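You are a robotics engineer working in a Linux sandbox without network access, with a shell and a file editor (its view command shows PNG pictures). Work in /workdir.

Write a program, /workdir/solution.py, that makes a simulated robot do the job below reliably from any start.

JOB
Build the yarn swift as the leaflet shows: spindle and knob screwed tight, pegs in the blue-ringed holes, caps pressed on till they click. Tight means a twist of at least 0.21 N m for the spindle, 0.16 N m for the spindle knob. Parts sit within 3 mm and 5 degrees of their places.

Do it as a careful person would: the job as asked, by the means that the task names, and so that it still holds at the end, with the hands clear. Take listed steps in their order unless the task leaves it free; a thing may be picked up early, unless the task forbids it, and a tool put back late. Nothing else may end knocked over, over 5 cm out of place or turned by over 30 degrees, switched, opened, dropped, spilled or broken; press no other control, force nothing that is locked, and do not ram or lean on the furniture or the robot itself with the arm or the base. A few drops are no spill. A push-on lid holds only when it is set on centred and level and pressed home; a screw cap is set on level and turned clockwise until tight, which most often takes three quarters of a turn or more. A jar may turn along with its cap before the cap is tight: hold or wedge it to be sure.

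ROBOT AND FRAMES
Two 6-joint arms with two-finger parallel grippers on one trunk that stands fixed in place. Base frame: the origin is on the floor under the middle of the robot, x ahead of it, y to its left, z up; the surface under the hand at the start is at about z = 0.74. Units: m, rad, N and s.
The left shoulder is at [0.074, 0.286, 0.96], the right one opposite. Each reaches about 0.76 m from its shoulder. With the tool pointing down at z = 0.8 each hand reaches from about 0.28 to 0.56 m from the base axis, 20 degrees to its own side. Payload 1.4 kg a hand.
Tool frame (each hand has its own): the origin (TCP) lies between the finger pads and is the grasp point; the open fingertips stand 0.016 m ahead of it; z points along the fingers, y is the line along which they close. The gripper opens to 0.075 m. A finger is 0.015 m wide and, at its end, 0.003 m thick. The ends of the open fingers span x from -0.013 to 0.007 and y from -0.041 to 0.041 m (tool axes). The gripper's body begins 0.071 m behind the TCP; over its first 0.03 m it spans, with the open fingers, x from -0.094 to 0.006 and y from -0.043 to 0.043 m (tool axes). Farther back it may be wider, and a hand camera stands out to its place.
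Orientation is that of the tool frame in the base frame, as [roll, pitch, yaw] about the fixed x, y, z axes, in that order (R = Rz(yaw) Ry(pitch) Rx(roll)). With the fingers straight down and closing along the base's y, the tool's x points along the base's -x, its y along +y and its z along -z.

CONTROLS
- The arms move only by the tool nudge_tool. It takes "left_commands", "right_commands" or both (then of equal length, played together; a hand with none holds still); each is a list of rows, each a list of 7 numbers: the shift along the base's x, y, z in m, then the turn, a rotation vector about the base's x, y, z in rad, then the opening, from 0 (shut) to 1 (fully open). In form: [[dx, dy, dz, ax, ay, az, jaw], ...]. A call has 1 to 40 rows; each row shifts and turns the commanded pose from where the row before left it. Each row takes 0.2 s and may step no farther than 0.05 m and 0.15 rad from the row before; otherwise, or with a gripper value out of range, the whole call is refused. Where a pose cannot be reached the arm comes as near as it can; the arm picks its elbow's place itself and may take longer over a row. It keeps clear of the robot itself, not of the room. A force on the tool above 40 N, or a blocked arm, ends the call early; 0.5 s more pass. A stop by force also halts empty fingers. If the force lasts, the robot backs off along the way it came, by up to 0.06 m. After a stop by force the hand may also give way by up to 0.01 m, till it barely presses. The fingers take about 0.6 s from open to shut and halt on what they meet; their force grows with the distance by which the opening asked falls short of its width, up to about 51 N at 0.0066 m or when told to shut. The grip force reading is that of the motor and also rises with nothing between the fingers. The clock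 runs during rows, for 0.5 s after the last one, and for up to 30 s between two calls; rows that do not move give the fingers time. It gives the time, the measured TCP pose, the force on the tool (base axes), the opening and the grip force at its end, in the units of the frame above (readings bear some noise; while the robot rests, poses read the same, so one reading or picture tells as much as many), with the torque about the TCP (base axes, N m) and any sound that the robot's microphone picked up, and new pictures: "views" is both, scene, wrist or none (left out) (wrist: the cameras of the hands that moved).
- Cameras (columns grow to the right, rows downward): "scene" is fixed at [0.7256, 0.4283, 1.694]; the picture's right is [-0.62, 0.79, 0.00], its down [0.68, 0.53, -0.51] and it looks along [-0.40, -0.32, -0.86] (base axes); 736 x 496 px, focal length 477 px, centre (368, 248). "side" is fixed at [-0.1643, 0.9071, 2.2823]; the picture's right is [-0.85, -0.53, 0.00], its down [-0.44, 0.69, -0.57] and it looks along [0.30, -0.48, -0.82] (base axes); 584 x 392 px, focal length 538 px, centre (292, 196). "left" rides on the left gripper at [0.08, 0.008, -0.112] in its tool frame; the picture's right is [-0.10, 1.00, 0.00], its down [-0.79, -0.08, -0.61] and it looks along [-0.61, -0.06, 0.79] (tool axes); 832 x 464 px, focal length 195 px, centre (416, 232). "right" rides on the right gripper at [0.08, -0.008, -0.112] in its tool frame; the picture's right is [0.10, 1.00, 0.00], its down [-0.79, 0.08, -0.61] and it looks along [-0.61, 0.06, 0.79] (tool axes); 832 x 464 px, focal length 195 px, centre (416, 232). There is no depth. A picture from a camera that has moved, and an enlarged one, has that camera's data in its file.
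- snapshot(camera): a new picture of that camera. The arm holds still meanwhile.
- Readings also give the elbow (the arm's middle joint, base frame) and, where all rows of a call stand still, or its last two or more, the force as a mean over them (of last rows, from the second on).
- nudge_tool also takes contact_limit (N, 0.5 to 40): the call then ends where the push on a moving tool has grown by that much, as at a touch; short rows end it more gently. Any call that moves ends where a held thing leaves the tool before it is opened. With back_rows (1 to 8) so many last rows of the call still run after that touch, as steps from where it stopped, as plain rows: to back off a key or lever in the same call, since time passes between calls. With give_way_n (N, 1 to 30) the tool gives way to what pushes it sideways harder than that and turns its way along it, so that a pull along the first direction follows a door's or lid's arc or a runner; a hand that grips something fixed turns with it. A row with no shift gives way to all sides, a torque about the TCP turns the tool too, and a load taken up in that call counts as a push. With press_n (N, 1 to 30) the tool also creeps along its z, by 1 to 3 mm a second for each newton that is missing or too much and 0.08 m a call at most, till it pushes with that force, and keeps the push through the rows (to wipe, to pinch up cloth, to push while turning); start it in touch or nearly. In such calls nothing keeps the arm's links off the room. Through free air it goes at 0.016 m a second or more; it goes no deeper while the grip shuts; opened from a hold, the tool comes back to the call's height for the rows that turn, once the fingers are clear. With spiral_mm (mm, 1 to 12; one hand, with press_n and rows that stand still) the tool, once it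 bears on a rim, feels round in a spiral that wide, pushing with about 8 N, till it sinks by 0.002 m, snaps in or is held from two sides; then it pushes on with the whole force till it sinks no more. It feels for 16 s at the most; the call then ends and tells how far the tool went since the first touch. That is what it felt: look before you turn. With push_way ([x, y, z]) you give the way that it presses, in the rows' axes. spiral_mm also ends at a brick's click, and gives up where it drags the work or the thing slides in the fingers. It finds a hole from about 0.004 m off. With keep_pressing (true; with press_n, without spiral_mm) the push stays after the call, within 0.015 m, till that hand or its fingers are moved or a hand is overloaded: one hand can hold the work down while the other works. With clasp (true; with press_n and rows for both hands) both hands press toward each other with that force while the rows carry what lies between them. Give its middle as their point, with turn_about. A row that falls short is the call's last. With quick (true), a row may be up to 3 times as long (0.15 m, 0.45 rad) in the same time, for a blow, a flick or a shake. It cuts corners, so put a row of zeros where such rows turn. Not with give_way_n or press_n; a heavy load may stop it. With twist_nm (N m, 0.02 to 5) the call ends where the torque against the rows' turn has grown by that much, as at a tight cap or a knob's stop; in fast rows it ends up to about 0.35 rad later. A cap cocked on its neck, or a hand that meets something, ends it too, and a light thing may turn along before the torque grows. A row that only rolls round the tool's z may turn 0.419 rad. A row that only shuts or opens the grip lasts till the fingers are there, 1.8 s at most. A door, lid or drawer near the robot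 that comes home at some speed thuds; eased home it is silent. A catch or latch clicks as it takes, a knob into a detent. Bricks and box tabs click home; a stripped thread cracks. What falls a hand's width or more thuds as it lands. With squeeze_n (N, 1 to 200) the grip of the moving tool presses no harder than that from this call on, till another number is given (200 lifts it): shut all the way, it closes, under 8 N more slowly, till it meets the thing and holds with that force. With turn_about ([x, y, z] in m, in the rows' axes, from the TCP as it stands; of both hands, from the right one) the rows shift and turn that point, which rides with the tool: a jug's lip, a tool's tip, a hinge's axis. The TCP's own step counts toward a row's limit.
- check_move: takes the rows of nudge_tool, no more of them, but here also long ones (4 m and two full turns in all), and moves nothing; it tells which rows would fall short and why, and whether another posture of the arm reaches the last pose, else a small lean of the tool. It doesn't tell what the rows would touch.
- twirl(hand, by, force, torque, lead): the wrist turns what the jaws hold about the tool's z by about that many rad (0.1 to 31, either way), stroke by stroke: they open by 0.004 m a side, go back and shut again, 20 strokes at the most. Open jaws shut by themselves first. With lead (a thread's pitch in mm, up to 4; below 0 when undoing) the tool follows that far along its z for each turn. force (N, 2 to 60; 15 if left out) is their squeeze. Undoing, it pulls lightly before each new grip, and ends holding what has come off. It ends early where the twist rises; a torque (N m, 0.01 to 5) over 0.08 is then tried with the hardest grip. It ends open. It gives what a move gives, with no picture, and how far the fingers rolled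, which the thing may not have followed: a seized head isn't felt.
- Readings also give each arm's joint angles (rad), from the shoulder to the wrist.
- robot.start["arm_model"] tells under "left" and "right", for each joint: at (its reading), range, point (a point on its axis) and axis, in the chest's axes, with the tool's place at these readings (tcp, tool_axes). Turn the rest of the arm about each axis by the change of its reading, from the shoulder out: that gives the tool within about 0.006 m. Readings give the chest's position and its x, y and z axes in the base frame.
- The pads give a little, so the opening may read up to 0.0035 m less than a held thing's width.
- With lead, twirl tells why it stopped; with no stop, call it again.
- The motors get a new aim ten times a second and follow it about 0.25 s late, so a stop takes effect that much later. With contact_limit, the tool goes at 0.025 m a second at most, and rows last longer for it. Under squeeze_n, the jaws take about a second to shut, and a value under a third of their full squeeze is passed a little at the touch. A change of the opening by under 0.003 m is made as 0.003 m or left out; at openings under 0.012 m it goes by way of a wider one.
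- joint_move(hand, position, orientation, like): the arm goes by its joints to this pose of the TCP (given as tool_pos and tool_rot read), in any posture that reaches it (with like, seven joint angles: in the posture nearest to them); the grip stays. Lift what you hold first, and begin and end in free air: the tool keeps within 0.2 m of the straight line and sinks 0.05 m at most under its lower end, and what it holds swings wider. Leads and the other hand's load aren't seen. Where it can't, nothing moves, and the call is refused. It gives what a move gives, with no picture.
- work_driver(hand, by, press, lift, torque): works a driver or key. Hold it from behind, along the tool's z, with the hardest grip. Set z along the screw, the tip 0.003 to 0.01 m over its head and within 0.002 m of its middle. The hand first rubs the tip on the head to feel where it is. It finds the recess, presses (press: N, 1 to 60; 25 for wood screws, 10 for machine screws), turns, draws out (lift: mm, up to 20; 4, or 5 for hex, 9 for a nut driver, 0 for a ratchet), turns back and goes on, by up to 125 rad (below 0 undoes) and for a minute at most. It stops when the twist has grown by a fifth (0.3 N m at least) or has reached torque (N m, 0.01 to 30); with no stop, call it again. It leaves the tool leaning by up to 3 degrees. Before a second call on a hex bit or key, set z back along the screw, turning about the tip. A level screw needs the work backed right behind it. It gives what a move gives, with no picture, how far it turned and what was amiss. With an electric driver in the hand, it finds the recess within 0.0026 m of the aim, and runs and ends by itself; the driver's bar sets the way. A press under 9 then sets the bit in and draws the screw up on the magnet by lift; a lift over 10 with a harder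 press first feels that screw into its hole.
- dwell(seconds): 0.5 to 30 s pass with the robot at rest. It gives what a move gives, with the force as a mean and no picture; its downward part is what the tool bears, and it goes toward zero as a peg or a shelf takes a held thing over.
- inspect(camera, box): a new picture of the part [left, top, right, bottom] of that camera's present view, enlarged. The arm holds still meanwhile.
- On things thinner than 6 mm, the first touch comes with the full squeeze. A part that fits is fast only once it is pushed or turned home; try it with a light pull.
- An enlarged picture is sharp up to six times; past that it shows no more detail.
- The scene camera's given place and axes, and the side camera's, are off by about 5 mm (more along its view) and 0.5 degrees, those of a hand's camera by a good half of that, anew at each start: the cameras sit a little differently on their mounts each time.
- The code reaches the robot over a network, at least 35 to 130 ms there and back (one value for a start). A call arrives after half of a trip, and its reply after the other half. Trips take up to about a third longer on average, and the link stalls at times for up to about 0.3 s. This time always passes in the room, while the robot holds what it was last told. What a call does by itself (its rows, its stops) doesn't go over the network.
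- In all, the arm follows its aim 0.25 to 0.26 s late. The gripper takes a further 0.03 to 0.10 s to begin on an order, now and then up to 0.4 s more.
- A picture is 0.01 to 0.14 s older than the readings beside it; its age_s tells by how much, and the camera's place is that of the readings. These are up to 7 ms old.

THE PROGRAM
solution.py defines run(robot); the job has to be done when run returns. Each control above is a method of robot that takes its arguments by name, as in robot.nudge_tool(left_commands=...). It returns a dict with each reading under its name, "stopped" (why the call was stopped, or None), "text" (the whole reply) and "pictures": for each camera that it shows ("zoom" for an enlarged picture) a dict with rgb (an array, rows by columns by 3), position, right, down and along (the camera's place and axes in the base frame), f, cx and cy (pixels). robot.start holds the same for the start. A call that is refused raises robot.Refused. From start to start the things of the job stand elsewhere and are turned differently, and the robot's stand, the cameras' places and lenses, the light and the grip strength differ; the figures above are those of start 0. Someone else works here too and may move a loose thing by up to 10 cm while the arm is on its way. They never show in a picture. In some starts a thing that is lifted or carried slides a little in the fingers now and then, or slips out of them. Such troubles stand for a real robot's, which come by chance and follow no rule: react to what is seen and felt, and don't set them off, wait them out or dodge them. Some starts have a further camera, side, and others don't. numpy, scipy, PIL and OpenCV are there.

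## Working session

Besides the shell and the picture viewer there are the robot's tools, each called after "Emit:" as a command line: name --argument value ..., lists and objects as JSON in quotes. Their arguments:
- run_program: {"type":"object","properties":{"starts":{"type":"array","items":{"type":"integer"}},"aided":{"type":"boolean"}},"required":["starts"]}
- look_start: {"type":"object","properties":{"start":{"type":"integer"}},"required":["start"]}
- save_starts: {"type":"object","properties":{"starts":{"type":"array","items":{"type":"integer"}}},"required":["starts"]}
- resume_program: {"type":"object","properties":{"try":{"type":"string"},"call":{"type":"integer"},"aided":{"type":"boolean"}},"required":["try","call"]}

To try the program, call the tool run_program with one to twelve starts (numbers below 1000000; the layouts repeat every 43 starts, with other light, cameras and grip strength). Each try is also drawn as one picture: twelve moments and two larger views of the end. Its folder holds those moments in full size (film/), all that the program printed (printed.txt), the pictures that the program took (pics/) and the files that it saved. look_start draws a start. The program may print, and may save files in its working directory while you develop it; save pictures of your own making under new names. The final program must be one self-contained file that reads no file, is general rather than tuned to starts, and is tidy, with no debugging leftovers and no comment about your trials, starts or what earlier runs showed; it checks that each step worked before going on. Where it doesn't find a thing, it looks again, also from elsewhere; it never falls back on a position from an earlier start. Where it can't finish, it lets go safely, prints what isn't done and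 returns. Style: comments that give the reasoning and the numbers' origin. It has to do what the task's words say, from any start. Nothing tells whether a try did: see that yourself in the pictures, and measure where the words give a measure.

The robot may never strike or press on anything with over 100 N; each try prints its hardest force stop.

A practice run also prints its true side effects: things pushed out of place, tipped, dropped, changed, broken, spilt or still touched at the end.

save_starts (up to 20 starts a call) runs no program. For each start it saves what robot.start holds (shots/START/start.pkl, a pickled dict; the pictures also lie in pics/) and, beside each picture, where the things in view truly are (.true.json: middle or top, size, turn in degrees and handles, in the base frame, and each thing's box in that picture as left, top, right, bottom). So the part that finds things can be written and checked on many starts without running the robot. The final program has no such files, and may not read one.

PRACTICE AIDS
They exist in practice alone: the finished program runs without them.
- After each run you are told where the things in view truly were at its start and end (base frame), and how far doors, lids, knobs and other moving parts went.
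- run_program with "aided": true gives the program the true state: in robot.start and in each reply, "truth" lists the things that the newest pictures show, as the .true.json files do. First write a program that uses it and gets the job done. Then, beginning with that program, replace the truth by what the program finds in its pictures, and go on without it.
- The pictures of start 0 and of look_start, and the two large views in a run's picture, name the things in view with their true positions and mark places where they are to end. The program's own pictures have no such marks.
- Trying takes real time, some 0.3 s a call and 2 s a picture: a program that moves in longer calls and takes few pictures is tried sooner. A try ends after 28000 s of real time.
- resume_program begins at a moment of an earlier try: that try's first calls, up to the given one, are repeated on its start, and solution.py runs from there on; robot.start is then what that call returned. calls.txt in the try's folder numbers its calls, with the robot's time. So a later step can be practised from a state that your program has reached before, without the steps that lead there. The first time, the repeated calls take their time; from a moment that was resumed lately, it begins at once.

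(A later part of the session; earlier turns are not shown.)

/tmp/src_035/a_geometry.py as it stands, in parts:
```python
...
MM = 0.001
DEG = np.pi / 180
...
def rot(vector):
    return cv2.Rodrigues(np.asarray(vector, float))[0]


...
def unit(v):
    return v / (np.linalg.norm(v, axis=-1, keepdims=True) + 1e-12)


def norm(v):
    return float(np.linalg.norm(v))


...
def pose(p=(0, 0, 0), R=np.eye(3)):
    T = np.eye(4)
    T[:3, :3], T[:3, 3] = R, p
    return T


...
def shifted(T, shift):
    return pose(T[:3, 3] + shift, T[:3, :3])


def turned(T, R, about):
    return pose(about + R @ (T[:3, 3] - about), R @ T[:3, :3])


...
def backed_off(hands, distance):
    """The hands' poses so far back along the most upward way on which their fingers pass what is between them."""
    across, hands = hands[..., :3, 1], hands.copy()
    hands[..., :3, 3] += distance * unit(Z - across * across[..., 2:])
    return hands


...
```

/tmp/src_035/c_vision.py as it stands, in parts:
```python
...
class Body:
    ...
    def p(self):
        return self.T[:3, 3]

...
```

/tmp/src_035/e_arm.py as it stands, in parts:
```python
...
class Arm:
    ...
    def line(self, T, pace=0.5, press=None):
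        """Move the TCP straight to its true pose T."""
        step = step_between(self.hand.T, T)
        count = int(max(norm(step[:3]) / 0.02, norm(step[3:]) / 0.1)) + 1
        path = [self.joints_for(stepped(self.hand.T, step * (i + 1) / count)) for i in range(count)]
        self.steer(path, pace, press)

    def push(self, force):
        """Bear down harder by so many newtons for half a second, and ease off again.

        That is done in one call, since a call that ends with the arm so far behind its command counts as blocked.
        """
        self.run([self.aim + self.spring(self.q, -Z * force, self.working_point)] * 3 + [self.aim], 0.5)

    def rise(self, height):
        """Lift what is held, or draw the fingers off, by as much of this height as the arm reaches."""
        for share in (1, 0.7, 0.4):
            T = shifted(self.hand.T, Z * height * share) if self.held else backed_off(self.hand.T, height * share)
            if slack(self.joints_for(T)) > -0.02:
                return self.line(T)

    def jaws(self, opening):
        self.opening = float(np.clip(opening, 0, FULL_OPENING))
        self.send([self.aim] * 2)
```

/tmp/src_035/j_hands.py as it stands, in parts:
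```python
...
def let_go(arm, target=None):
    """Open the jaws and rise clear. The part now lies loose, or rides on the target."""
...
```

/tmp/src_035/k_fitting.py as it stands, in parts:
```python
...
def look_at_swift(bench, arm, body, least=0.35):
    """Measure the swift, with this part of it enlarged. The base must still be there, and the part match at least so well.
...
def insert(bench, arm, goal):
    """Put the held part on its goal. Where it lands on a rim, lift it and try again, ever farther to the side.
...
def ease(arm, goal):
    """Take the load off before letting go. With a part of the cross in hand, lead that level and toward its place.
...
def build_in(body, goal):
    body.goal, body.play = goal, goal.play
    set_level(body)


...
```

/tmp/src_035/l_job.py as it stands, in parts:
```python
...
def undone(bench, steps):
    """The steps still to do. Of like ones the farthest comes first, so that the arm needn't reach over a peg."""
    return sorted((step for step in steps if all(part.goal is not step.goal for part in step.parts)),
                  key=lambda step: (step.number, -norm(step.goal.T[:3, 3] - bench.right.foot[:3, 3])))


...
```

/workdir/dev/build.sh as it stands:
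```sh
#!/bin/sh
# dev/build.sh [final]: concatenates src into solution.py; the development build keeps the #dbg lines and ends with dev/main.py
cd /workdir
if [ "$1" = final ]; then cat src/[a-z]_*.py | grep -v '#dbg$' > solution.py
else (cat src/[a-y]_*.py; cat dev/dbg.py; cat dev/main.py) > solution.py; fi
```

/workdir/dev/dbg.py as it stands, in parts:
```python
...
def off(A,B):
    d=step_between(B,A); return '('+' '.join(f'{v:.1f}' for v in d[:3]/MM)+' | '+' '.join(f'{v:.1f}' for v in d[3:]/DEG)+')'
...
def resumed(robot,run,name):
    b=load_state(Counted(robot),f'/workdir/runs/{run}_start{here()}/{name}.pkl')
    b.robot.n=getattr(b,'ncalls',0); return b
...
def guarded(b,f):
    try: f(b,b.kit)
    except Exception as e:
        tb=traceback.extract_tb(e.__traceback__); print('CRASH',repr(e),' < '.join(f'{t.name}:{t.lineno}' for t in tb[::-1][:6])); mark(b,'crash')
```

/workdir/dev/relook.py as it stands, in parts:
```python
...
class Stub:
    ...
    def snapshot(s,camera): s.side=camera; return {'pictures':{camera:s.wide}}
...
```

View /tmp/m.png

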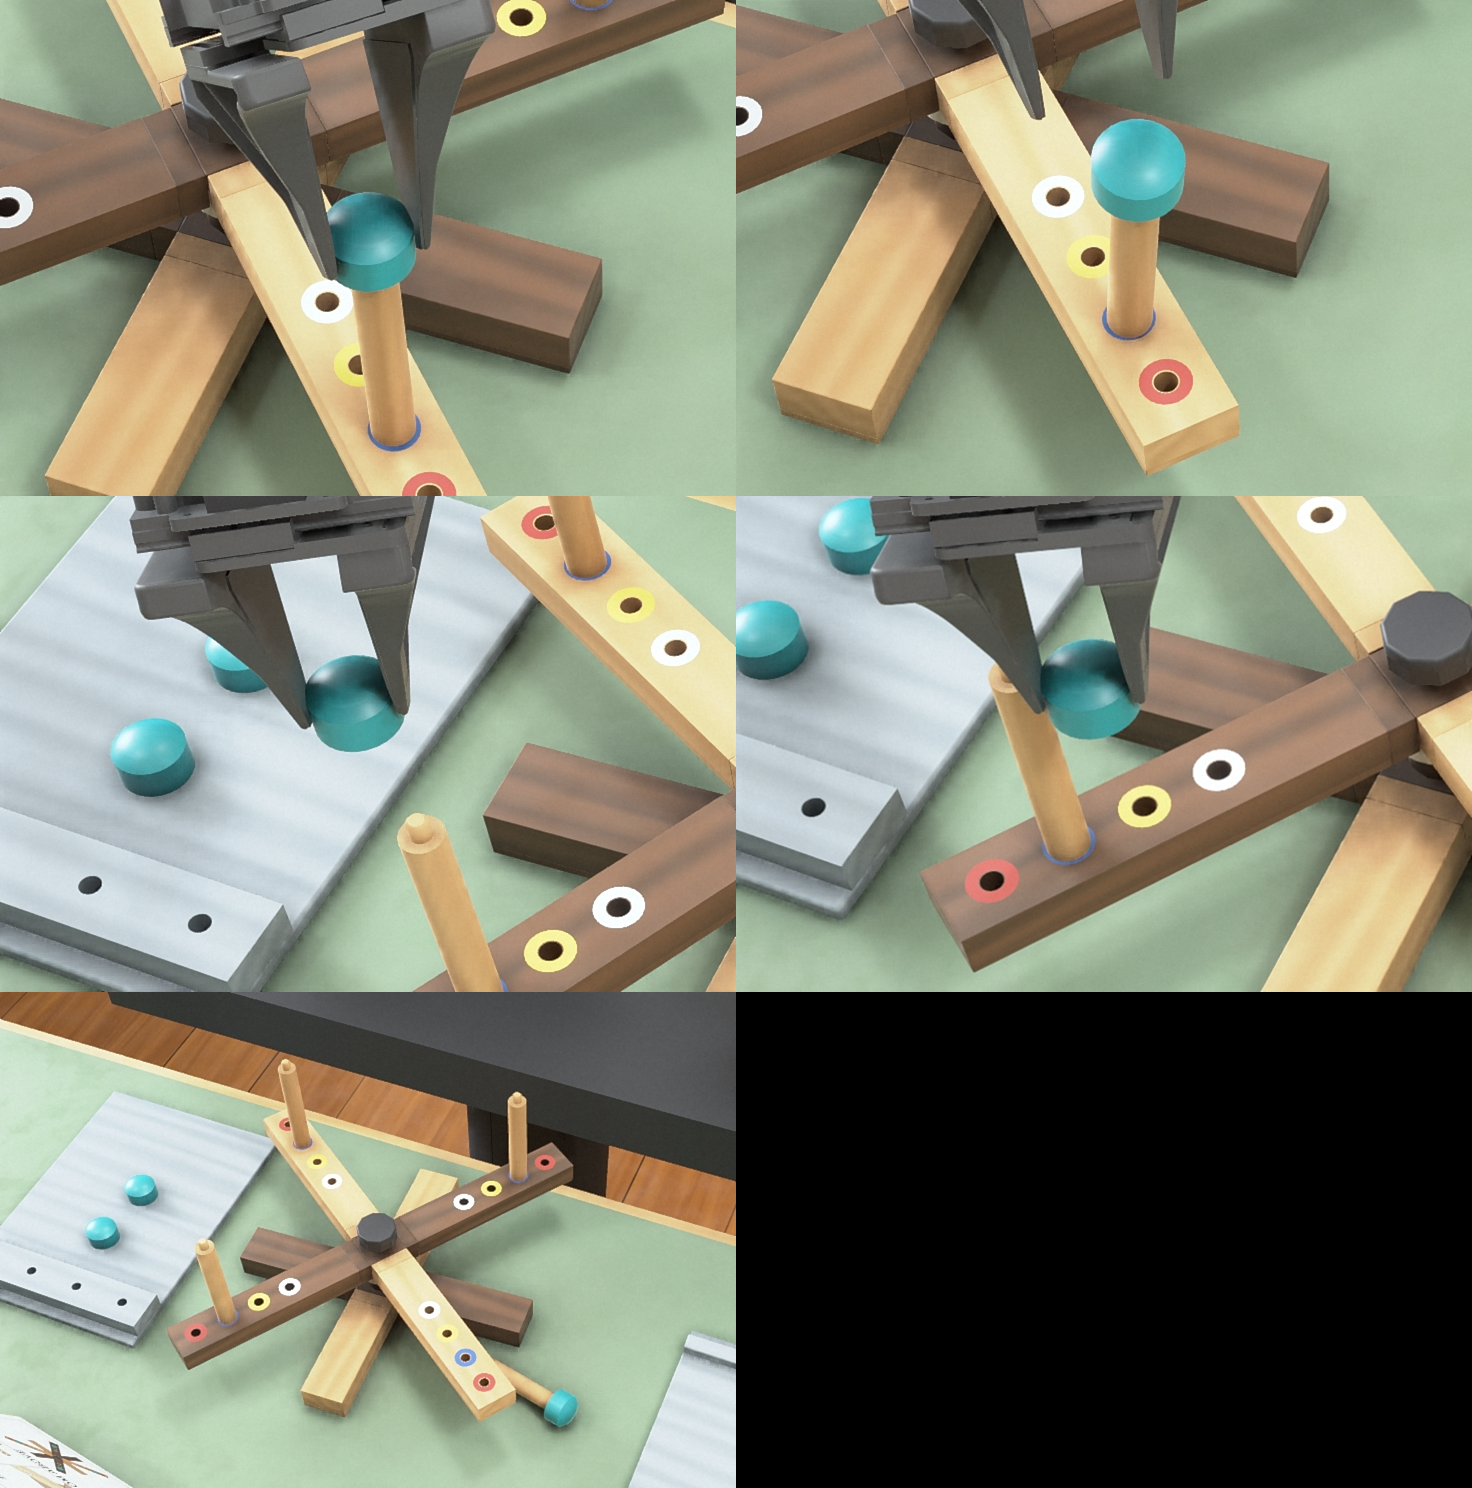

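```bash
cd /workdir; python3 - <<'EOF'
import re,glob,numpy as np,cv2
from PIL import Image
for kind,out in (('cap','/tmp/m.png'),('peg','/tmp/m2.png')):
    rows=[]
    for s in (2,4,5,9,10,11,14,19):
        d=f'runs/035_start{s}'; ims=[]
        for l in open(d+'/printed.txt',errors='ignore'):
            if 'SEATED? '+kind in l:
                n=int(re.findall(r'\[(\d+)\]',l.split('SEATED')[0])[-1])
                im=np.array(Image.open(glob.glob(f'{d}/s{n:03d}_*.jpg')[0]))
                z=im[:464,832+266:832+566]; t=im[:,1664:]
                t=t[:464,218:518] if t.shape[1]>600 else z*0
                c=cv2.resize(np.hstack([z,t]),None,fx=.66,fy=.5,interpolation=cv2.INTER_AREA); cv2.putText(c,f'{s}:{n}',(3,14),0,.5,(0,0,0),2); ims.append(c)
                if kind=='cap': print(s,l.strip()[-150:])
        while len(ims)<4: ims.append(ims[0]*0)
        rows.append(np.hstack(ims[:4]))
    Image.fromarray(np.vstack(rows)).save(out)
EOF
```

```text
2 <s 0.88 [104] SEATED? cap; peg (-0.2 0.0 0.2 | -0.3 -0.1 0.0) cross 0.5
2 <s 0.80 [115] SEATED? cap; peg (0.0 -0.4 -0.4 | -0.0 0.0 0.0) cross -179.9
2 <s 0.82 [122] SEATED? cap; peg (-0.1 0.1 -0.5 | -0.4 0.1 0.0) cross 179.4
2 <s 0.82 [133] SEATED? cap; peg (-0.0 -0.1 0.1 | 0.1 0.2 -0.0) cross 0.2
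4 [101] peg 0.45/89 [102] pale arm 0.48/98 peg 0.63/72 <s 0.54 [103] SEATED? cap; peg (-0.1 0.5 1.0 | -1.8 3.5 0.1) cross -1.1
4 [123] peg 0.39/34  <s 0.85 [124] SEATED? cap; peg (0.3 -0.0 -0.4 | -0.3 -0.0 -0.0) cross -178.7
4 <s 0.91 [131] SEATED? cap; peg (-0.1 -0.4 -0.1 | -0.2 0.1 0.0) cross 179.8
4 <s 0.91 [140] SEATED? cap; peg (-0.0 -0.1 -0.4 | 0.3 0.4 -0.0) cross -1.0
5 <l 0.66 [127] SEATED? cap; peg (0.0 -0.2 0.0 | -0.5 -0.1 0.0) cross -0.6
5 <l 0.68 [137] SEATED? cap; peg (0.3 -0.3 0.2 | -0.3 -0.2 0.0) cross -0.4
5 <l 0.84 [144] SEATED? cap; peg (-0.2 -0.1 -0.4 | -0.2 -0.0 0.0) cross -0.2
5 <l 0.88 [155] SEATED? cap; peg (-0.2 -0.1 -0.2 | -0.1 -0.0 0.0) cross 0.1
9 <s 0.64 [107] SEATED? cap; peg (0.1 -0.1 -1.7 | -1.3 0.2 0.0) cross 1.7
9 arm 0.66/232 peg 0.10/28 [132] pale arm 0.62/154 dark arm 0.66/233 peg 0.10/28 <s 0.45 [133] SEATED? cap; peg (-0.5 0.2 0.9 | 0.3 -1.3 -0.0) cross 0.6
9 [146] peg 0.09/27 [147] peg 0.09/27 <s 0.86 [148] SEATED? cap; peg (0.2 -0.1 0.0 | -0.7 0.1 -0.0) cross -0.9
9 [167] peg 0.16/26 [168] peg 0.16/26 <s 0.83 [169] SEATED? cap; peg (-0.3 0.4 -0.0 | 0.8 0.1 0.0) cross 1.5
10 <l 0.63 [95] SEATED? cap; peg (0.1 -0.3 -0.5 | -0.4 0.3 0.0) cross -179.5
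10 <s 0.92 [102] SEATED? cap; peg (-0.2 0.0 -0.2 | -0.5 0.4 -0.0) cross 0.8
10 <l 0.82 [111] SEATED? cap; peg (0.2 -0.3 -0.0 | 0.1 -0.0 0.0) cross 0.3
10 [126] peg 0.44/50 peg 0.19/40 [127] peg 0.44/52 <s 0.47 [128] SEATED? cap; peg (0.2 -0.3 -0.9 | -0.4 0.9 0.0) cross -179.2
11 <s 0.80 [111] SEATED? cap; peg (-0.1 -0.1 -0.1 | -0.2 -0.1 0.0) cross -0.1
11 <s 0.93 [118] SEATED? cap; peg (0.5 -0.3 -0.1 | -0.1 0.1 0.0) cross 0.4
11 <s 0.86 [130] SEATED? cap; peg (-0.2 0.1 -0.1 | -0.3 -0.1 0.0) cross 0.9
11 <s 0.86 [137] SEATED? cap; peg (0.4 -0.4 -0.7 | -0.6 0.5 -0.0) cross -1.0
14 <l 0.71 [108] SEATED? cap; peg (0.1 -0.2 -0.5 | -0.2 0.2 0.0) cross 179.4
14 <s 0.87 [115] SEATED? cap; peg (0.2 -0.5 0.1 | -0.2 0.2 -0.0) cross 0.8
14 <l 0.74 [152] SEATED? cap; peg (-0.1 -0.3 0.1 | 0.0 0.2 0.0) cross -0.5
14 <s 0.84 [160] SEATED? cap; peg (-0.3 0.6 -0.1 | 0.2 0.1 0.0) cross -178.9
19 <s 0.90 [127] SEATED? cap; peg (-0.2 0.4 -0.3 | 0.4 0.5 0.0) cross -0.3
19 <s 0.77 [134] SEATED? cap; peg (0.0 -0.5 -0.4 | -0.3 0.3 0.0) cross -0.1
19 <s 0.86 [141] SEATED? cap; peg (0.3 -0.8 -0.1 | -0.1 0.1 -0.0) cross -0.0
19 <l 0.69 [148] SEATED? cap; peg (0.0 0.1 0.1 | 0.4 0.1 -0.0) cross -1.0
```

View /tmp/m.png

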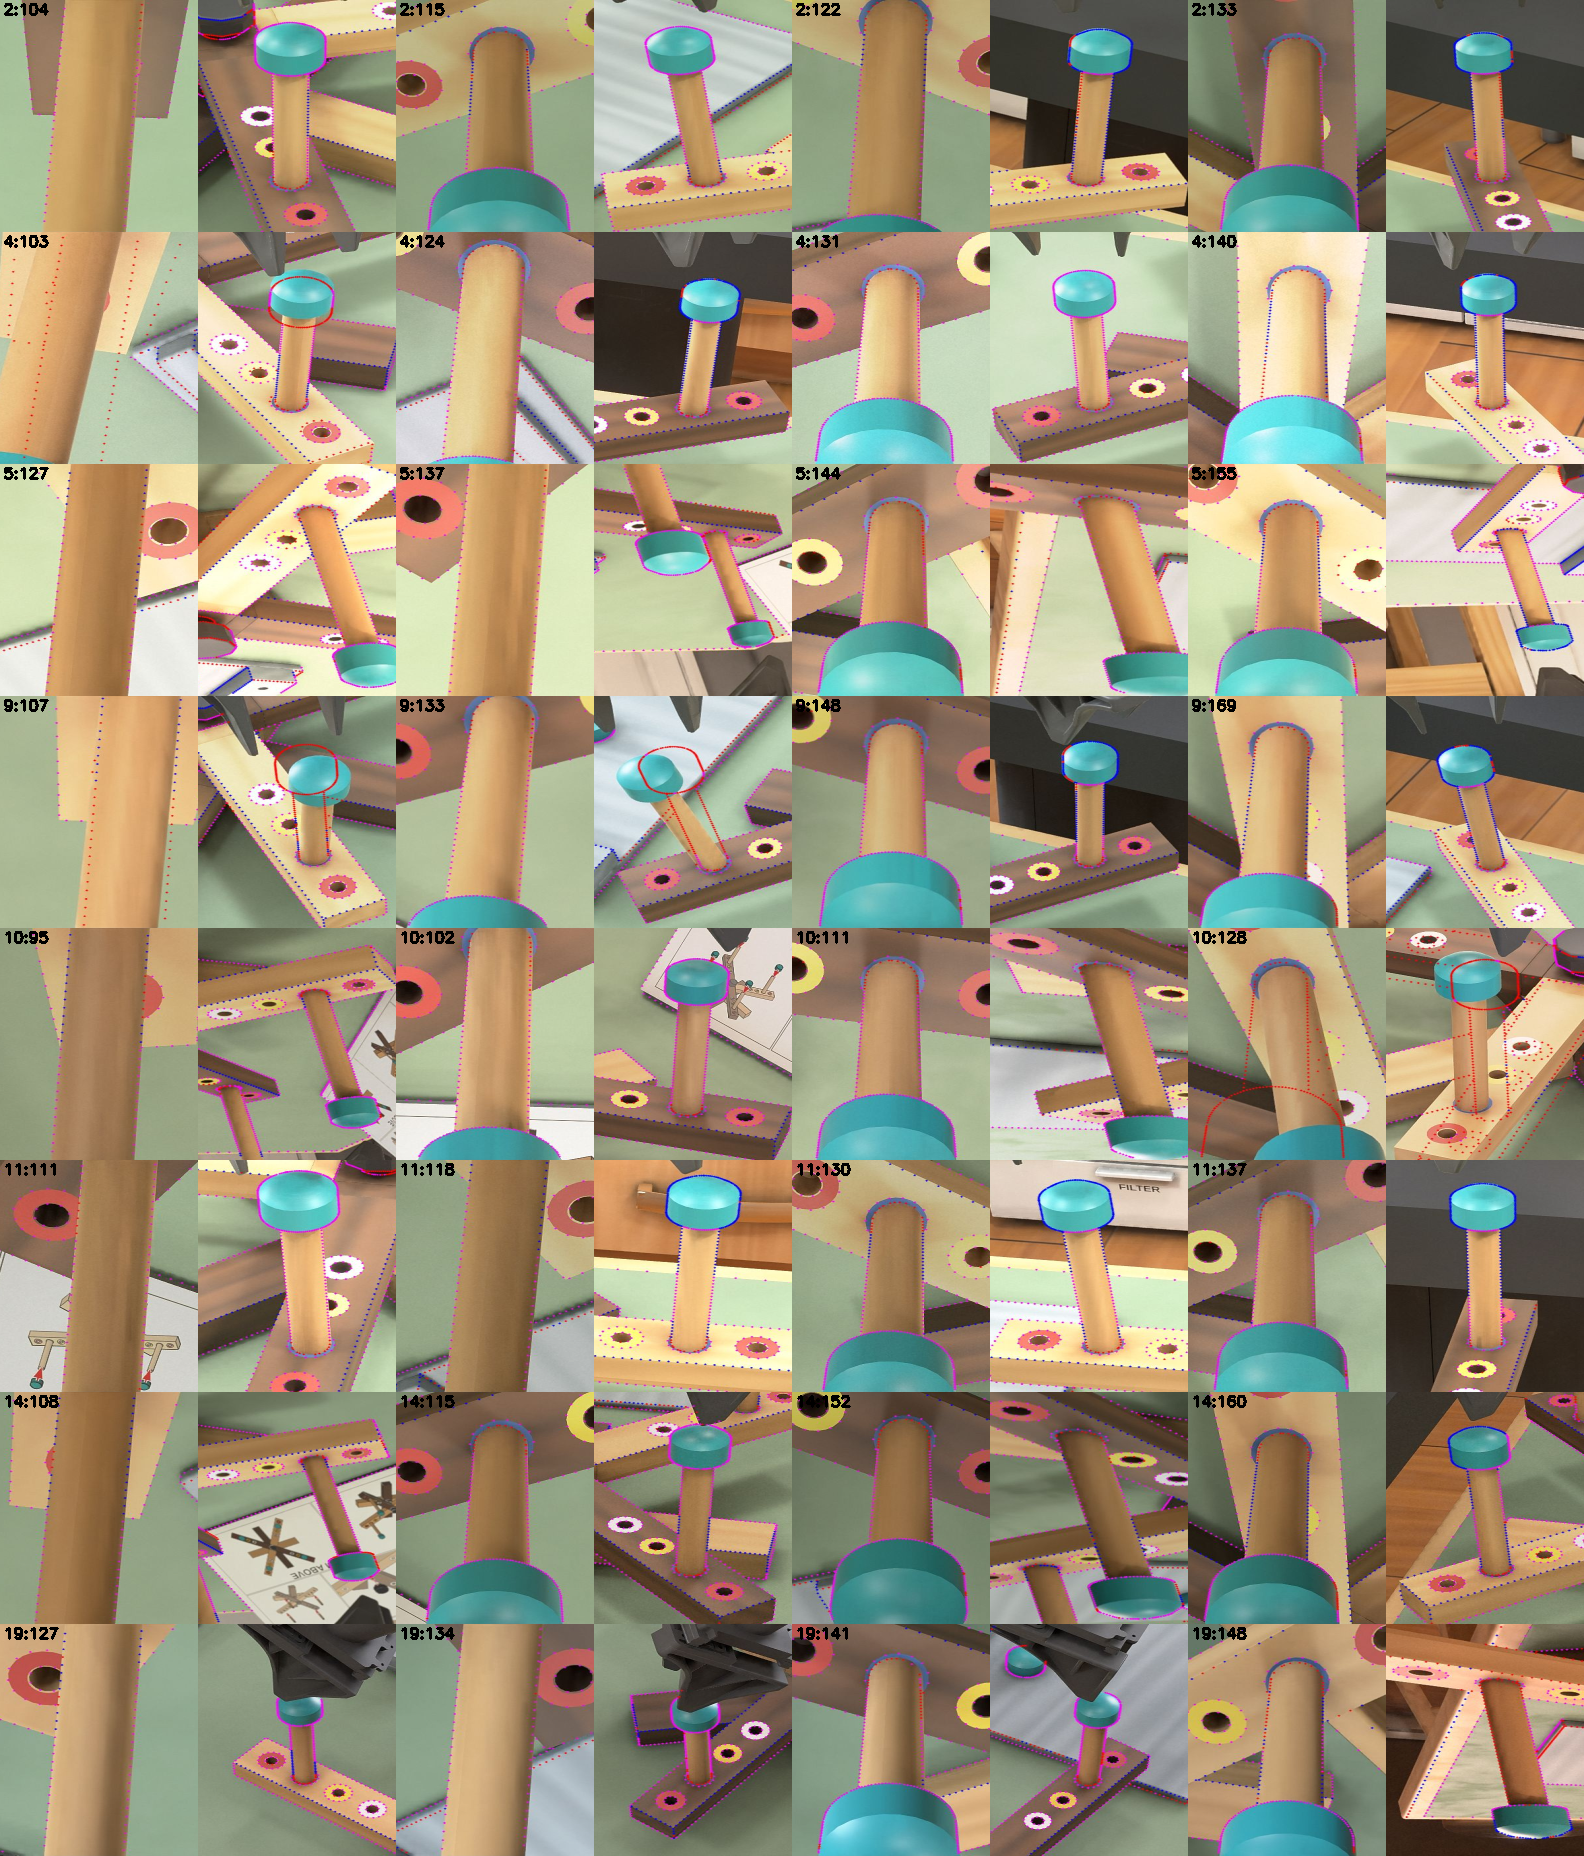

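```bash
cd /workdir; cp dev/main.py /tmp/main_whole.py; cat > dev/main.py <<'EOF'
def truth(r,near):
    out=[]
    T=r['truth']; T=T if isinstance(T,list) else T.get('things',T)
    for name in ('peg cap','skein peg','pale swift arm'):
        c=[t for t in T if t['name']==name]
        if c:
            t=min(c,key=lambda t:norm(np.array(t['centre'])[:2]-near[:2]))
            out.append(f"{name.split()[-1]} {(np.array(t['centre'])*1000).round().astype(int).tolist()} y{t.get('yaw'):.0f} t{t.get('tilt')}")
    return ' '.join(out)
def blurred(r,side): return cv2.GaussianBlur(np.array(r['pictures'][side]['rgb'],np.float32),(0,0),1.2)
def watch(b,arm,near,n,gap=0.4):
    prev=None; ms=[]
    for i in range(n):
        r=b.robot.snapshot(camera=arm.side); im=blurred(r,arm.side)
        if prev is not None: ms.append(int((np.abs(im-prev).max(2)>25).sum()))
        print(f"    t {r['clock']:.1f} moved {ms[-1] if ms else '-'} {truth(r,near)}"); prev=im
        time.sleep(gap)
    return ms
def snap_on(b,goal):
    arm=b.right; cap=arm.held; arm.sounds,level='',goal.T[2,3]
    assert insert(b,arm,goal)
    seat=pose([*cap.p[:2],level-0.009],cap.T[:3,:3])
    for more in (11,15,18,21):
        arm.line(seat@arm.grasp,0.15,press=6); arm.push(more)
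        if 'snap' in arm.sounds: break
def regrip(b,arm,cap,hold):
    look_at_swift(b,arm,cap.parent,0); print()
    arm.jaws(0.045); arm.line(backed_off(cap.T@hold,0.02)); arm.line(cap.T@hold); arm.line(cap.T@hold); arm.jaws(0)
def go(b,k):
    goal=undone(b,b.steps)[0].goal; arm=b.right; cap=arm.held; b.robot.limit=10**6
    snap_on(b,goal); near=cap.p.copy()
    print('\npressed'); watch(b,arm,near,1,0)
    ease(arm,goal); print('eased'); watch(b,arm,near,1,0)
    hold=arm.grasp; let_go(arm,goal.target); build_in(cap,goal)
    ms=watch(b,arm,near,3)
    out=unit((cap.p-k.pale_arm.p)*[1,1,0]); side=np.cross(Z,out)
    for name,shift,turn in [('none',0*Z,0*Z),('down4',-4*Z,0*Z),('up3',3*Z,0*Z),('out4',4*out,0*Z),('in4',-4*out,0*Z),('tilt',0*Z,3*out),('down9',-9*Z,0*Z),('up6',6*Z,0*Z),('out8',8*out,0*Z)]:
        for i in range(8):
            if ms[-1]<40: break
            time.sleep(2); ms=watch(b,arm,near,2)
        regrip(b,arm,cap,hold)
        T=turned(shifted(cap.T,shift*MM),rot(turn*DEG),cap.p)@hold
        arm.line(T,0.15,press=0); print('TRIAL',name,off(arm.hand.T,cap.T@hold)); watch(b,arm,near,1,0)
        arm.jaws(arm.width+0.01); arm.rise(0.04)
        ms=watch(b,arm,near,3)
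def run(robot):
    b=resumed(robot,'035','hover762'); guarded(b,go)
EOF
sh dev/build.sh
```

```text
(no output)
```

Emit:
resume_program --try "035_start9" --call 762 --aided true

```text
start 9: the program ran to its end; ended at 1121 s after 18 calls; force stops 0; side effects: sw cap2 is still touched; picture: runs/036_start9/film.png
truly, at the start (base frame, m): pale swift foot middle [0.415, 0.04, 0.759], turned -90.0 degrees; dark swift foot middle [0.42, 0.375, 0.768], turned 0.0 degrees; nylon bush middle [0.269, -0.239, 0.754], turned -52.0 degrees; pale swift arm middle [0.504, 0.489, 0.759], turned -1.0 degrees; dark swift arm middle [0.42, 0.303, 0.766], turned 0.0 degrees; skein peg middle [0.49, -0.22, 0.808], turned -90.0 degrees; skein peg middle [0.49, -0.27, 0.808], turned -90.0 degrees; skein peg middle [0.49, -0.32, 0.808], turned -90.0 degrees; skein peg middle [0.49, -0.37, 0.808], turned -90.0 degrees; spindle middle [0.237, -0.398, 0.757], turned -155.0 degrees; spindle knob middle [0.257, -0.322, 0.759], turned -57.0 degrees; peg cap middle [0.42, -0.225, 0.758], turned -90.0 degrees; peg cap middle [0.42, -0.29, 0.758], turned -90.0 degrees; peg cap middle [0.562, -0.31, 0.75], turned 134.0 degrees; peg cap middle [0.358, -0.285, 0.758], turned 28.0 degrees; peg rack middle [0.38, -0.295, 0.752], turned -90.0 degrees
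truly, at the end (base frame, m): pale swift foot middle [0.372, -0.007, 0.759], turned 3.0 degrees; dark swift foot middle [0.372, -0.006, 0.752], turned -87.0 degrees; nylon bush middle [0.372, -0.007, 0.789], turned -15.0 degrees; pale swift arm middle [0.372, -0.006, 0.805], turned -132.0 degrees; dark swift arm middle [0.372, -0.007, 0.805], turned -42.0 degrees; skein peg middle [0.486, -0.104, 0.859], turned -86.0 degrees; skein peg middle [0.473, 0.104, 0.849], turned -57.0 degrees; skein peg middle [0.264, 0.097, 0.86], turned -27.0 degrees; skein peg middle [0.275, -0.114, 0.87], turned -41.0 degrees; spindle middle [0.372, -0.007, 0.795], turned 117.0 degrees; spindle knob middle [0.372, -0.006, 0.826], turned 18.0 degrees; peg cap middle [0.419, -0.225, 0.758], turned -90.0 degrees; peg cap middle [0.419, -0.29, 0.758], turned -90.0 degrees; peg cap middle [0.472, 0.103, 0.909], turned 170.0 degrees; peg cap middle [0.357, -0.285, 0.758], turned 28.0 degrees; bar rest middle [0.42, 0.375, 0.748], turned -90.0 degrees
== hover762 call 762 t 1103 cpu 1
cap 0.97/154 <s 0.82 (-4.6 -5.3 1.9)> [1] in hand (-0.0 1.1 -6.4 | 0.4 0.1 0.0) miss (-3.7 -2.0 12.5 | -0.4 0.7 0.0)
cap 0.93/154 <s 0.86 (-2.0 -3.2 1.2)> [2] in hand (-0.6 -0.0 -0.6 | 0.1 0.0 -0.2) miss (-0.6 0.2 0.1 | -0.1 -0.0 -0.0)
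9:(-1.3 0.1 6.8) 6:(-1.1 -0.9 4.9) 3:(-0.8 -0.9 -0.0) 2:(-2.5 -2.6 -2.6) cap 0.87/165 <s 0.76 (-1.4 -1.6 0.8)> [3] in hand (-0.1 -0.1 1.0 | -0.2 -0.0 -0.2) LEFT [-2.24 -0.41 -0.58]
   ! nudge_tool 779 None heard: snap

pressed
CRASH KeyError('clock') watch:2302 < go:2318 < guarded:2284
== crash call 780 t 1121 cpu 7
```

```bash
cd /workdir; sed -i "s/t {r\['clock'\]:.1f} moved/moved/" dev/main.py; sh dev/build.sh
```

```text
(no output)
```

Emit:
resume_program --try "035_start9" --call 762 --aided true

```text
start 9: the program ran to its end; ended at 1289 s after 196 calls; force stops 0; side effects: sw peg1 on the floor; sw cap2 on the floor; picture: runs/037_start9/film.png
truly, at the start (base frame, m): pale swift foot middle [0.415, 0.04, 0.759], turned -90.0 degrees; dark swift foot middle [0.42, 0.375, 0.768], turned 0.0 degrees; nylon bush middle [0.269, -0.239, 0.754], turned -52.0 degrees; pale swift arm middle [0.504, 0.489, 0.759], turned -1.0 degrees; dark swift arm middle [0.42, 0.303, 0.766], turned 0.0 degrees; skein peg middle [0.49, -0.22, 0.808], turned -90.0 degrees; skein peg middle [0.49, -0.27, 0.808], turned -90.0 degrees; skein peg middle [0.49, -0.32, 0.808], turned -90.0 degrees; skein peg middle [0.49, -0.37, 0.808], turned -90.0 degrees; spindle middle [0.237, -0.398, 0.757], turned -155.0 degrees; spindle knob middle [0.257, -0.322, 0.759], turned -57.0 degrees; peg cap middle [0.42, -0.225, 0.758], turned -90.0 degrees; peg cap middle [0.42, -0.29, 0.758], turned -90.0 degrees; peg cap middle [0.562, -0.31, 0.75], turned 134.0 degrees; peg cap middle [0.358, -0.285, 0.758], turned 28.0 degrees; peg rack middle [0.38, -0.295, 0.752], turned -90.0 degrees
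truly, at the end (base frame, m): pale swift foot middle [0.372, -0.006, 0.759], turned 3.0 degrees; dark swift foot middle [0.372, -0.006, 0.752], turned -87.0 degrees; nylon bush middle [0.372, -0.007, 0.788], turned -10.0 degrees; pale swift arm middle [0.372, -0.007, 0.804], turned -162.0 degrees; dark swift arm middle [0.372, -0.007, 0.804], turned -71.0 degrees; skein peg middle [0.42, -0.148, 0.858], turned 122.0 degrees; skein peg middle [1.146, 0.209, 0.008], turned 123.0 degrees; skein peg middle [0.323, 0.135, 0.858], turned -86.0 degrees; skein peg middle [0.23, -0.054, 0.858], turned 123.0 degrees; spindle middle [0.372, -0.006, 0.795], turned 117.0 degrees; spindle knob middle [0.372, -0.006, 0.826], turned 19.0 degrees; peg cap middle [0.419, -0.225, 0.758], turned -90.0 degrees; peg cap middle [0.419, -0.29, 0.758], turned -90.0 degrees; peg cap middle [0.357, -0.285, 0.758], turned 28.0 degrees; yarn swift leaflet middle [0.753, -0.057, 0.873], turned -100.0 degrees; bar rest middle [0.42, 0.375, 0.748], turned -90.0 degrees
918] y-27 t3 peg [448, 126, 858] y105 t3 arm [372, -6, 804] y-120 t0
    moved - cap [471, 118, 918] y-67 t5 peg [469, 113, 858] y65 t5 arm [372, -6, 804] y-130 t0
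    moved 3482 cap [472, 113, 918] y-66 t3 peg [468, 112, 857] y66 t3 arm [372, -6, 804] y-128 t1
    moved - cap [479, 96, 919] y-10 t4 peg [476, 100, 859] y122 t4 arm [372, -6, 804] y-133 t0
    moved 5428 cap [465, 102, 920] y-41 t7 peg [472, 101, 859] y92 t7 arm [372, -7, 804] y-135 t0
    moved - cap [480, 96, 921] y-77 t6 peg [485, 92, 861] y55 t6 arm [372, -6, 804] y-141 t1
    moved 5156 cap [481, 90, 919] y-61 t3 peg [484, 91, 859] y71 t3 arm [372, -6, 804] y-139 t0
    moved - cap [482, 93, 919] y-46 t7 peg [487, 87, 859] y86 t7 arm [371, -7, 804] y-143 t0
    moved 4839 cap [482, 78, 920] y-21 t6 peg [485, 83, 860] y112 t6 arm [371, -7, 804] y-141 t0
    moved - cap [500, 102, 918] y-27 t11 peg [496, 92, 858] y105 t11 arm [372, -7, 804] y-143 t0
    moved 1824 cap [488, 89, 919] y5 t4 peg [490, 86, 859] y137 t4 arm [372, -6, 804] y-144 t0
    moved - cap [498, 68, 920] y61 t3 peg [501, 67, 859] y-167 t3 arm [372, -6, 804] y-151 t0
    moved 7158 cap [503, 59, 919] y22 t2 peg [505, 59, 858] y154 t2 arm [372, -6, 804] y-154 t0
[12] pale arm 0.00/71 peg 0.00/63  <s 0.39 [13] 
   ! nudge_tool 930 None heard: thud, thud, thud, thud
   ! nudge_tool 931 None heard: thud
TRIAL up6 (-0.2 -0.8 2.5 | -0.3 0.2 -0.1)
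    moved - cap [419, -225, 758] y-90 t0 peg [323, 135, 858] y-86 t0 arm [372, -7, 804] y-162 t0
    moved - cap [419, -225, 758] y-90 t0 peg [323, 135, 858] y-86 t0 arm [372, -7, 804] y-162 t0
    moved 136270 cap [419, -225, 758] y-90 t0 peg [323, 135, 858] y-86 t0 arm [372, -7, 804] y-162 t0
    moved 89 cap [419, -225, 758] y-90 t0 peg [323, 135, 858] y-86 t0 arm [372, -7, 804] y-162 t0
    moved - cap [419, -225, 758] y-90 t0 peg [323, 135, 858] y-86 t0 arm [372, -7, 804] y-162 t0
    moved 4 cap [419, -225, 758] y-90 t0 peg [323, 135, 858] y-86 t0 arm [372, -7, 804] y-162 t0
[14] pale arm 0.09/78 peg 0.09/55 [15] pale arm 0.66/78 peg 0.17/53 <s 0.50 [16] 
TRIAL out8 (4.8 5.1 -1.9 | -0.3 0.2 0.0)
    moved - cap [419, -225, 758] y-90 t0 peg [323, 135, 858] y-86 t0 arm [372, -7, 804] y-162 t0
    moved - cap [419, -225, 758] y-90 t0 peg [323, 135, 858] y-86 t0 arm [372, -7, 804] y-162 t0
    moved 40 cap [419, -225, 758] y-90 t0 peg [323, 135, 858] y-86 t0 arm [372, -7, 804] y-162 t0
    moved 36 cap [419, -225, 758] y-90 t0 peg [323, 135, 858] y-86 t0 arm [372, -7, 804] y-162 t0
```

```bash
cd /workdir; cat runs/037_start9/printed.txt | cut -c1-260
```

```text
== hover762 call 762 t 1103 cpu 0
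cap 0.97/150 <s 0.82 (-4.4 -5.1 1.9)> [1] in hand (-0.0 1.1 -6.6 | 0.3 0.0 -0.0) miss (-3.6 -2.0 12.5 | -0.3 0.6 0.0)
cap 0.89/160 <s 0.89 (-2.0 -3.0 1.1)> [2] in hand (-0.5 -0.1 -0.4 | 0.5 0.0 -0.2) miss (-1.2 -0.4 -2.2 | -0.7 0.4 -0.0)
9:(-0.8 -1.1 7.6) 6:(-1.1 -1.4 3.0) 3:(-1.3 -1.6 1.2) 2:(-3.1 -3.1 -6.7) cap 0.89/170 <s 0.75 (-1.4 -1.7 0.7)> [3] in hand (-0.0 -0.2 1.2 | -0.2 -0.0 -0.1) LEFT [-2.25 -0.43 -0.35]
   ! nudge_tool 781 None heard: snap

pressed
    moved - cap [472, 104, 909] y170 t2 peg [472, 105, 849] y-57 t1 arm [372, -6, 805] y-132 t4
eased
    moved - cap [472, 103, 916] y170 t1 peg [473, 103, 856] y-57 t1 arm [372, -7, 804] y-132 t1
    moved - cap [474, 104, 919] y173 t0 peg [474, 104, 858] y-54 t0 arm [372, -6, 804] y-133 t0
    moved 2 cap [474, 104, 919] y173 t0 peg [474, 104, 858] y-54 t0 arm [372, -6, 804] y-133 t0
    moved 0 cap [474, 104, 919] y173 t0 peg [474, 104, 858] y-54 t0 arm [372, -6, 804] y-133 t0
 <s 0.78 [4] 
TRIAL none (0.8 -0.2 -0.5 | -0.0 -0.0 -0.1)
    moved - cap [475, 103, 918] y173 t1 peg [475, 104, 858] y-54 t1 arm [372, -6, 804] y-133 t0
    moved - cap [474, 104, 919] y173 t0 peg [474, 104, 858] y-54 t0 arm [372, -6, 804] y-133 t0
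    moved 26 cap [474, 104, 919] y173 t0 peg [474, 104, 858] y-54 t0 arm [372, -6, 804] y-133 t0
    moved 14 cap [474, 104, 919] y173 t0 peg [474, 104, 858] y-54 t0 arm [372, -6, 804] y-133 t0
 <s 0.84 [5] 
TRIAL down4 (-0.0 0.5 -3.0 | -0.1 -0.0 0.1)
    moved - cap [474, 104, 917] y174 t0 peg [474, 104, 857] y-54 t0 arm [372, -6, 804] y-133 t1
    moved - cap [474, 104, 919] y174 t0 peg [474, 104, 858] y-54 t0 arm [372, -6, 804] y-133 t0
    moved 13 cap [474, 104, 919] y174 t0 peg [474, 104, 858] y-54 t0 arm [372, -6, 804] y-133 t0
    moved 3 cap [474, 104, 919] y174 t0 peg [474, 104, 858] y-54 t0 arm [372, -6, 804] y-133 t0
 <s 0.81 [6] 
TRIAL up3 (-0.0 -0.0 2.3 | -0.2 0.2 0.0)
    moved - cap [474, 104, 921] y174 t1 peg [474, 104, 861] y-54 t1 arm [372, -6, 804] y-133 t0
    moved - cap [473, 104, 919] y174 t0 peg [473, 104, 858] y-54 t0 arm [372, -6, 804] y-133 t0
    moved 1 cap [473, 104, 919] y174 t0 peg [473, 104, 858] y-54 t0 arm [372, -6, 804] y-133 t0
    moved 18 cap [473, 104, 919] y174 t0 peg [473, 104, 858] y-54 t0 arm [372, -6, 804] y-133 t0
 <s 0.87 [7] 
TRIAL out4 (1.8 2.7 -1.8 | 0.1 0.2 0.1)
    moved - cap [475, 106, 918] y174 t1 peg [474, 105, 857] y-54 t1 arm [372, -6, 804] y-133 t0
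    moved - cap [491, 110, 919] y-162 t8 peg [484, 104, 859] y-30 t8 arm [372, -7, 804] y-135 t0
    moved 1826 cap [484, 107, 923] y-163 t6 peg [481, 103, 863] y-30 t5 arm [372, -7, 804] y-135 t1
    moved 796 cap [480, 107, 919] y-155 t5 peg [479, 103, 859] y-23 t5 arm [372, -7, 804] y-135 t0
    moved - cap [456, 115, 918] y-96 t2 peg [458, 116, 857] y37 t2 arm [372, -6, 804] y-125 t1
    moved 4246 cap [461, 125, 919] y-103 t6 peg [462, 118, 859] y29 t6 arm [372, -6, 804] y-127 t0
    moved - cap [474, 102, 919] y-150 t1 peg [474, 102, 858] y-18 t1 arm [372, -7, 804] y-133 t0
    moved 4852 cap [462, 103, 919] y-170 t6 peg [468, 103, 859] y-38 t6 arm [372, -7, 804] y-133 t0
    moved - cap [468, 90, 920] y165 t7 peg [475, 93, 860] y-62 t7 arm [372, -7, 804] y-136 t0
    moved 4241 cap [477, 99, 920] y148 t1 peg [477, 99, 859] y-79 t1 arm [372, -7, 804] y-135 t0
    moved - cap [483, 88, 918] y160 t4 peg [486, 87, 857] y-68 t4 arm [371, -6, 804] y-142 t1
    moved 7209 cap [491, 68, 920] y129 t8 peg [492, 76, 859] y-99 t8 arm [372, -6, 804] y-143 t0
    moved - cap [503, 93, 919] y97 t8 peg [499, 86, 859] y-131 t8 arm [372, -6, 804] y-146 t1
    moved 5005 cap [496, 85, 915] y99 t2 peg [494, 85, 855] y-128 t2 arm [373, -7, 804] y-142 t2
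    moved - cap [477, 79, 919] y43 t9 peg [480, 87, 859] y176 t9 arm [372, -6, 804] y-138 t0
    moved 1252 cap [484, 90, 919] y44 t2 peg [484, 92, 859] y177 t2 arm [372, -6, 804] y-138 t0
    moved - cap [484, 94, 919] y44 t0 peg [484, 94, 858] y177 t0 arm [372, -6, 804] y-138 t0
    moved 23 cap [484, 94, 919] y44 t0 peg [484, 94, 858] y177 t0 arm [372, -6, 804] y-138 t0
[8] pale arm 0.21/68 peg 0.24/89  <s 0.86 [9] 
TRIAL in4 (-0.5 -1.5 -0.2 | 0.1 -0.4 -0.0)
    moved - cap [483, 92, 921] y44 t1 peg [484, 92, 860] y177 t1 arm [372, -6, 804] y-139 t0
    moved - cap [485, 92, 919] y44 t0 peg [485, 92, 858] y177 t0 arm [372, -6, 804] y-139 t0
    moved 5 cap [485, 92, 919] y44 t0 peg [485, 92, 858] y177 t0 arm [372, -6, 804] y-139 t0
    moved 0 cap [485, 92, 919] y44 t0 peg [485, 92, 858] y177 t0 arm [372, -6, 804] y-139 t0
 <s 0.82 [10] 
TRIAL tilt (1.8 -2.4 -1.5 | 1.8 2.0 0.0)
    moved - cap [488, 90, 919] y44 t3 peg [486, 92, 858] y177 t3 arm [372, -6, 804] y-138 t0
    moved - cap [484, 94, 919] y45 t0 peg [484, 94, 858] y177 t0 arm [372, -6, 804] y-138 t0
    moved 29 cap [484, 94, 919] y45 t0 peg [484, 94, 858] y177 t0 arm [372, -6, 804] y-138 t0
    moved 9797 cap [484, 94, 919] y45 t0 peg [484, 94, 858] y177 t0 arm [372, -6, 804] y-138 t0
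    moved - cap [484, 94, 919] y45 t0 peg [484, 94, 858] y177 t0 arm [372, -6, 804] y-138 t0
    moved 23 cap [484, 94, 919] y45 t0 peg [484, 94, 858] y177 t0 arm [372, -6, 804] y-138 t0
 <s 0.84 [11] 
TRIAL down9 (0.2 0.4 -6.7 | 0.1 -0.3 0.0)
    moved - cap [485, 93, 913] y45 t2 peg [484, 94, 853] y177 t2 arm [372, -6, 805] y-138 t3
    moved - cap [480, 111, 919] y76 t7 peg [481, 103, 859] y-152 t7 arm [371, -6, 804] y-137 t0
    moved 4338 cap [482, 92, 920] y104 t7 peg [478, 98, 860] y-124 t7 arm [372, -6, 804] y-133 t0
    moved 7146 cap [481, 99, 919] y115 t7 peg [475, 104, 859] y-113 t7 arm [372, -6, 804] y-131 t0
    moved - cap [448, 103, 916] y86 t9 peg [455, 110, 856] y-142 t9 arm [372, -6, 804] y-126 t2
    moved 91624 cap [457, 123, 920] y90 t3 peg [454, 122, 860] y-137 t3 arm [372, -7, 804] y-122 t0
    moved - cap [455, 112, 919] y-35 t7 peg [452, 118, 858] y97 t7 arm [372, -6, 804] y-121 t0
    moved 5189 cap [450, 127, 918] y-27 t3 peg [448, 126, 858] y105 t3 arm [372, -6, 804] y-120 t0
    moved - cap [471, 118, 918] y-67 t5 peg [469, 113, 858] y65 t5 arm [372, -6, 804] y-130 t0
    moved 3482 cap [472, 113, 918] y-66 t3 peg [468, 112, 857] y66 t3 arm [372, -6, 804] y-128 t1
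    moved - cap [479, 96, 919] y-10 t4 peg [476, 100, 859] y122 t4 arm [372, -6, 804] y-133 t0
    moved 5428 cap [465, 102, 920] y-41 t7 peg [472, 101, 859] y92 t7 arm [372, -7, 804] y-135 t0
    moved - cap [480, 96, 921] y-77 t6 peg [485, 92, 861] y55 t6 arm [372, -6, 804] y-141 t1
    moved 5156 cap [481, 90, 919] y-61 t3 peg [484, 91, 859] y71 t3 arm [372, -6, 804] y-139 t0
    moved - cap [482, 93, 919] y-46 t7 peg [487, 87, 859] y86 t7 arm [371, -7, 804] y-143 t0
    moved 4839 cap [482, 78, 920] y-21 t6 peg [485, 83, 860] y112 t6 arm [371, -7, 804] y-141 t0
    moved - cap [500, 102, 918] y-27 t11 peg [496, 92, 858] y105 t11 arm [372, -7, 804] y-143 t0
    moved 1824 cap [488, 89, 919] y5 t4 peg [490, 86, 859] y137 t4 arm [372, -6, 804] y-144 t0
    moved - cap [498, 68, 920] y61 t3 peg [501, 67, 859] y-167 t3 arm [372, -6, 804] y-151 t0
    moved 7158 cap [503, 59, 919] y22 t2 peg [505, 59, 858] y154 t2 arm [372, -6, 804] y-154 t0
[12] pale arm 0.00/71 peg 0.00/63  <s 0.39 [13] 
   ! nudge_tool 930 None heard: thud, thud, thud, thud
   ! nudge_tool 931 None heard: thud
TRIAL up6 (-0.2 -0.8 2.5 | -0.3 0.2 -0.1)
    moved - cap [419, -225, 758] y-90 t0 peg [323, 135, 858] y-86 t0 arm [372, -7, 804] y-162 t0
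    moved - cap [419, -225, 758] y-90 t0 peg [323, 135, 858] y-86 t0 arm [372, -7, 804] y-162 t0
    moved 136270 cap [419, -225, 758] y-90 t0 peg [323, 135, 858] y-86 t0 arm [372, -7, 804] y-162 t0
    moved 89 cap [419, -225, 758] y-90 t0 peg [323, 135, 858] y-86 t0 arm [372, -7, 804] y-162 t0
    moved - cap [419, -225, 758] y-90 t0 peg [323, 135, 858] y-86 t0 arm [372, -7, 804] y-162 t0
    moved 4 cap [419, -225, 758] y-90 t0 peg [323, 135, 858] y-86 t0 arm [372, -7, 804] y-162 t0
[14] pale arm 0.09/78 peg 0.09/55 [15] pale arm 0.66/78 peg 0.17/53 <s 0.50 [16] 
TRIAL out8 (4.8 5.1 -1.9 | -0.3 0.2 0.0)
    moved - cap [419, -225, 758] y-90 t0 peg [323, 135, 858] y-86 t0 arm [372, -7, 804] y-162 t0
    moved - cap [419, -225, 758] y-90 t0 peg [323, 135, 858] y-86 t0 arm [372, -7, 804] y-162 t0
    moved 40 cap [419, -225, 758] y-90 t0 peg [323, 135, 858] y-86 t0 arm [372, -7, 804] y-162 t0
    moved 36 cap [419, -225, 758] y-90 t0 peg [323, 135, 858] y-86 t0 arm [372, -7, 804] y-162 t0
```

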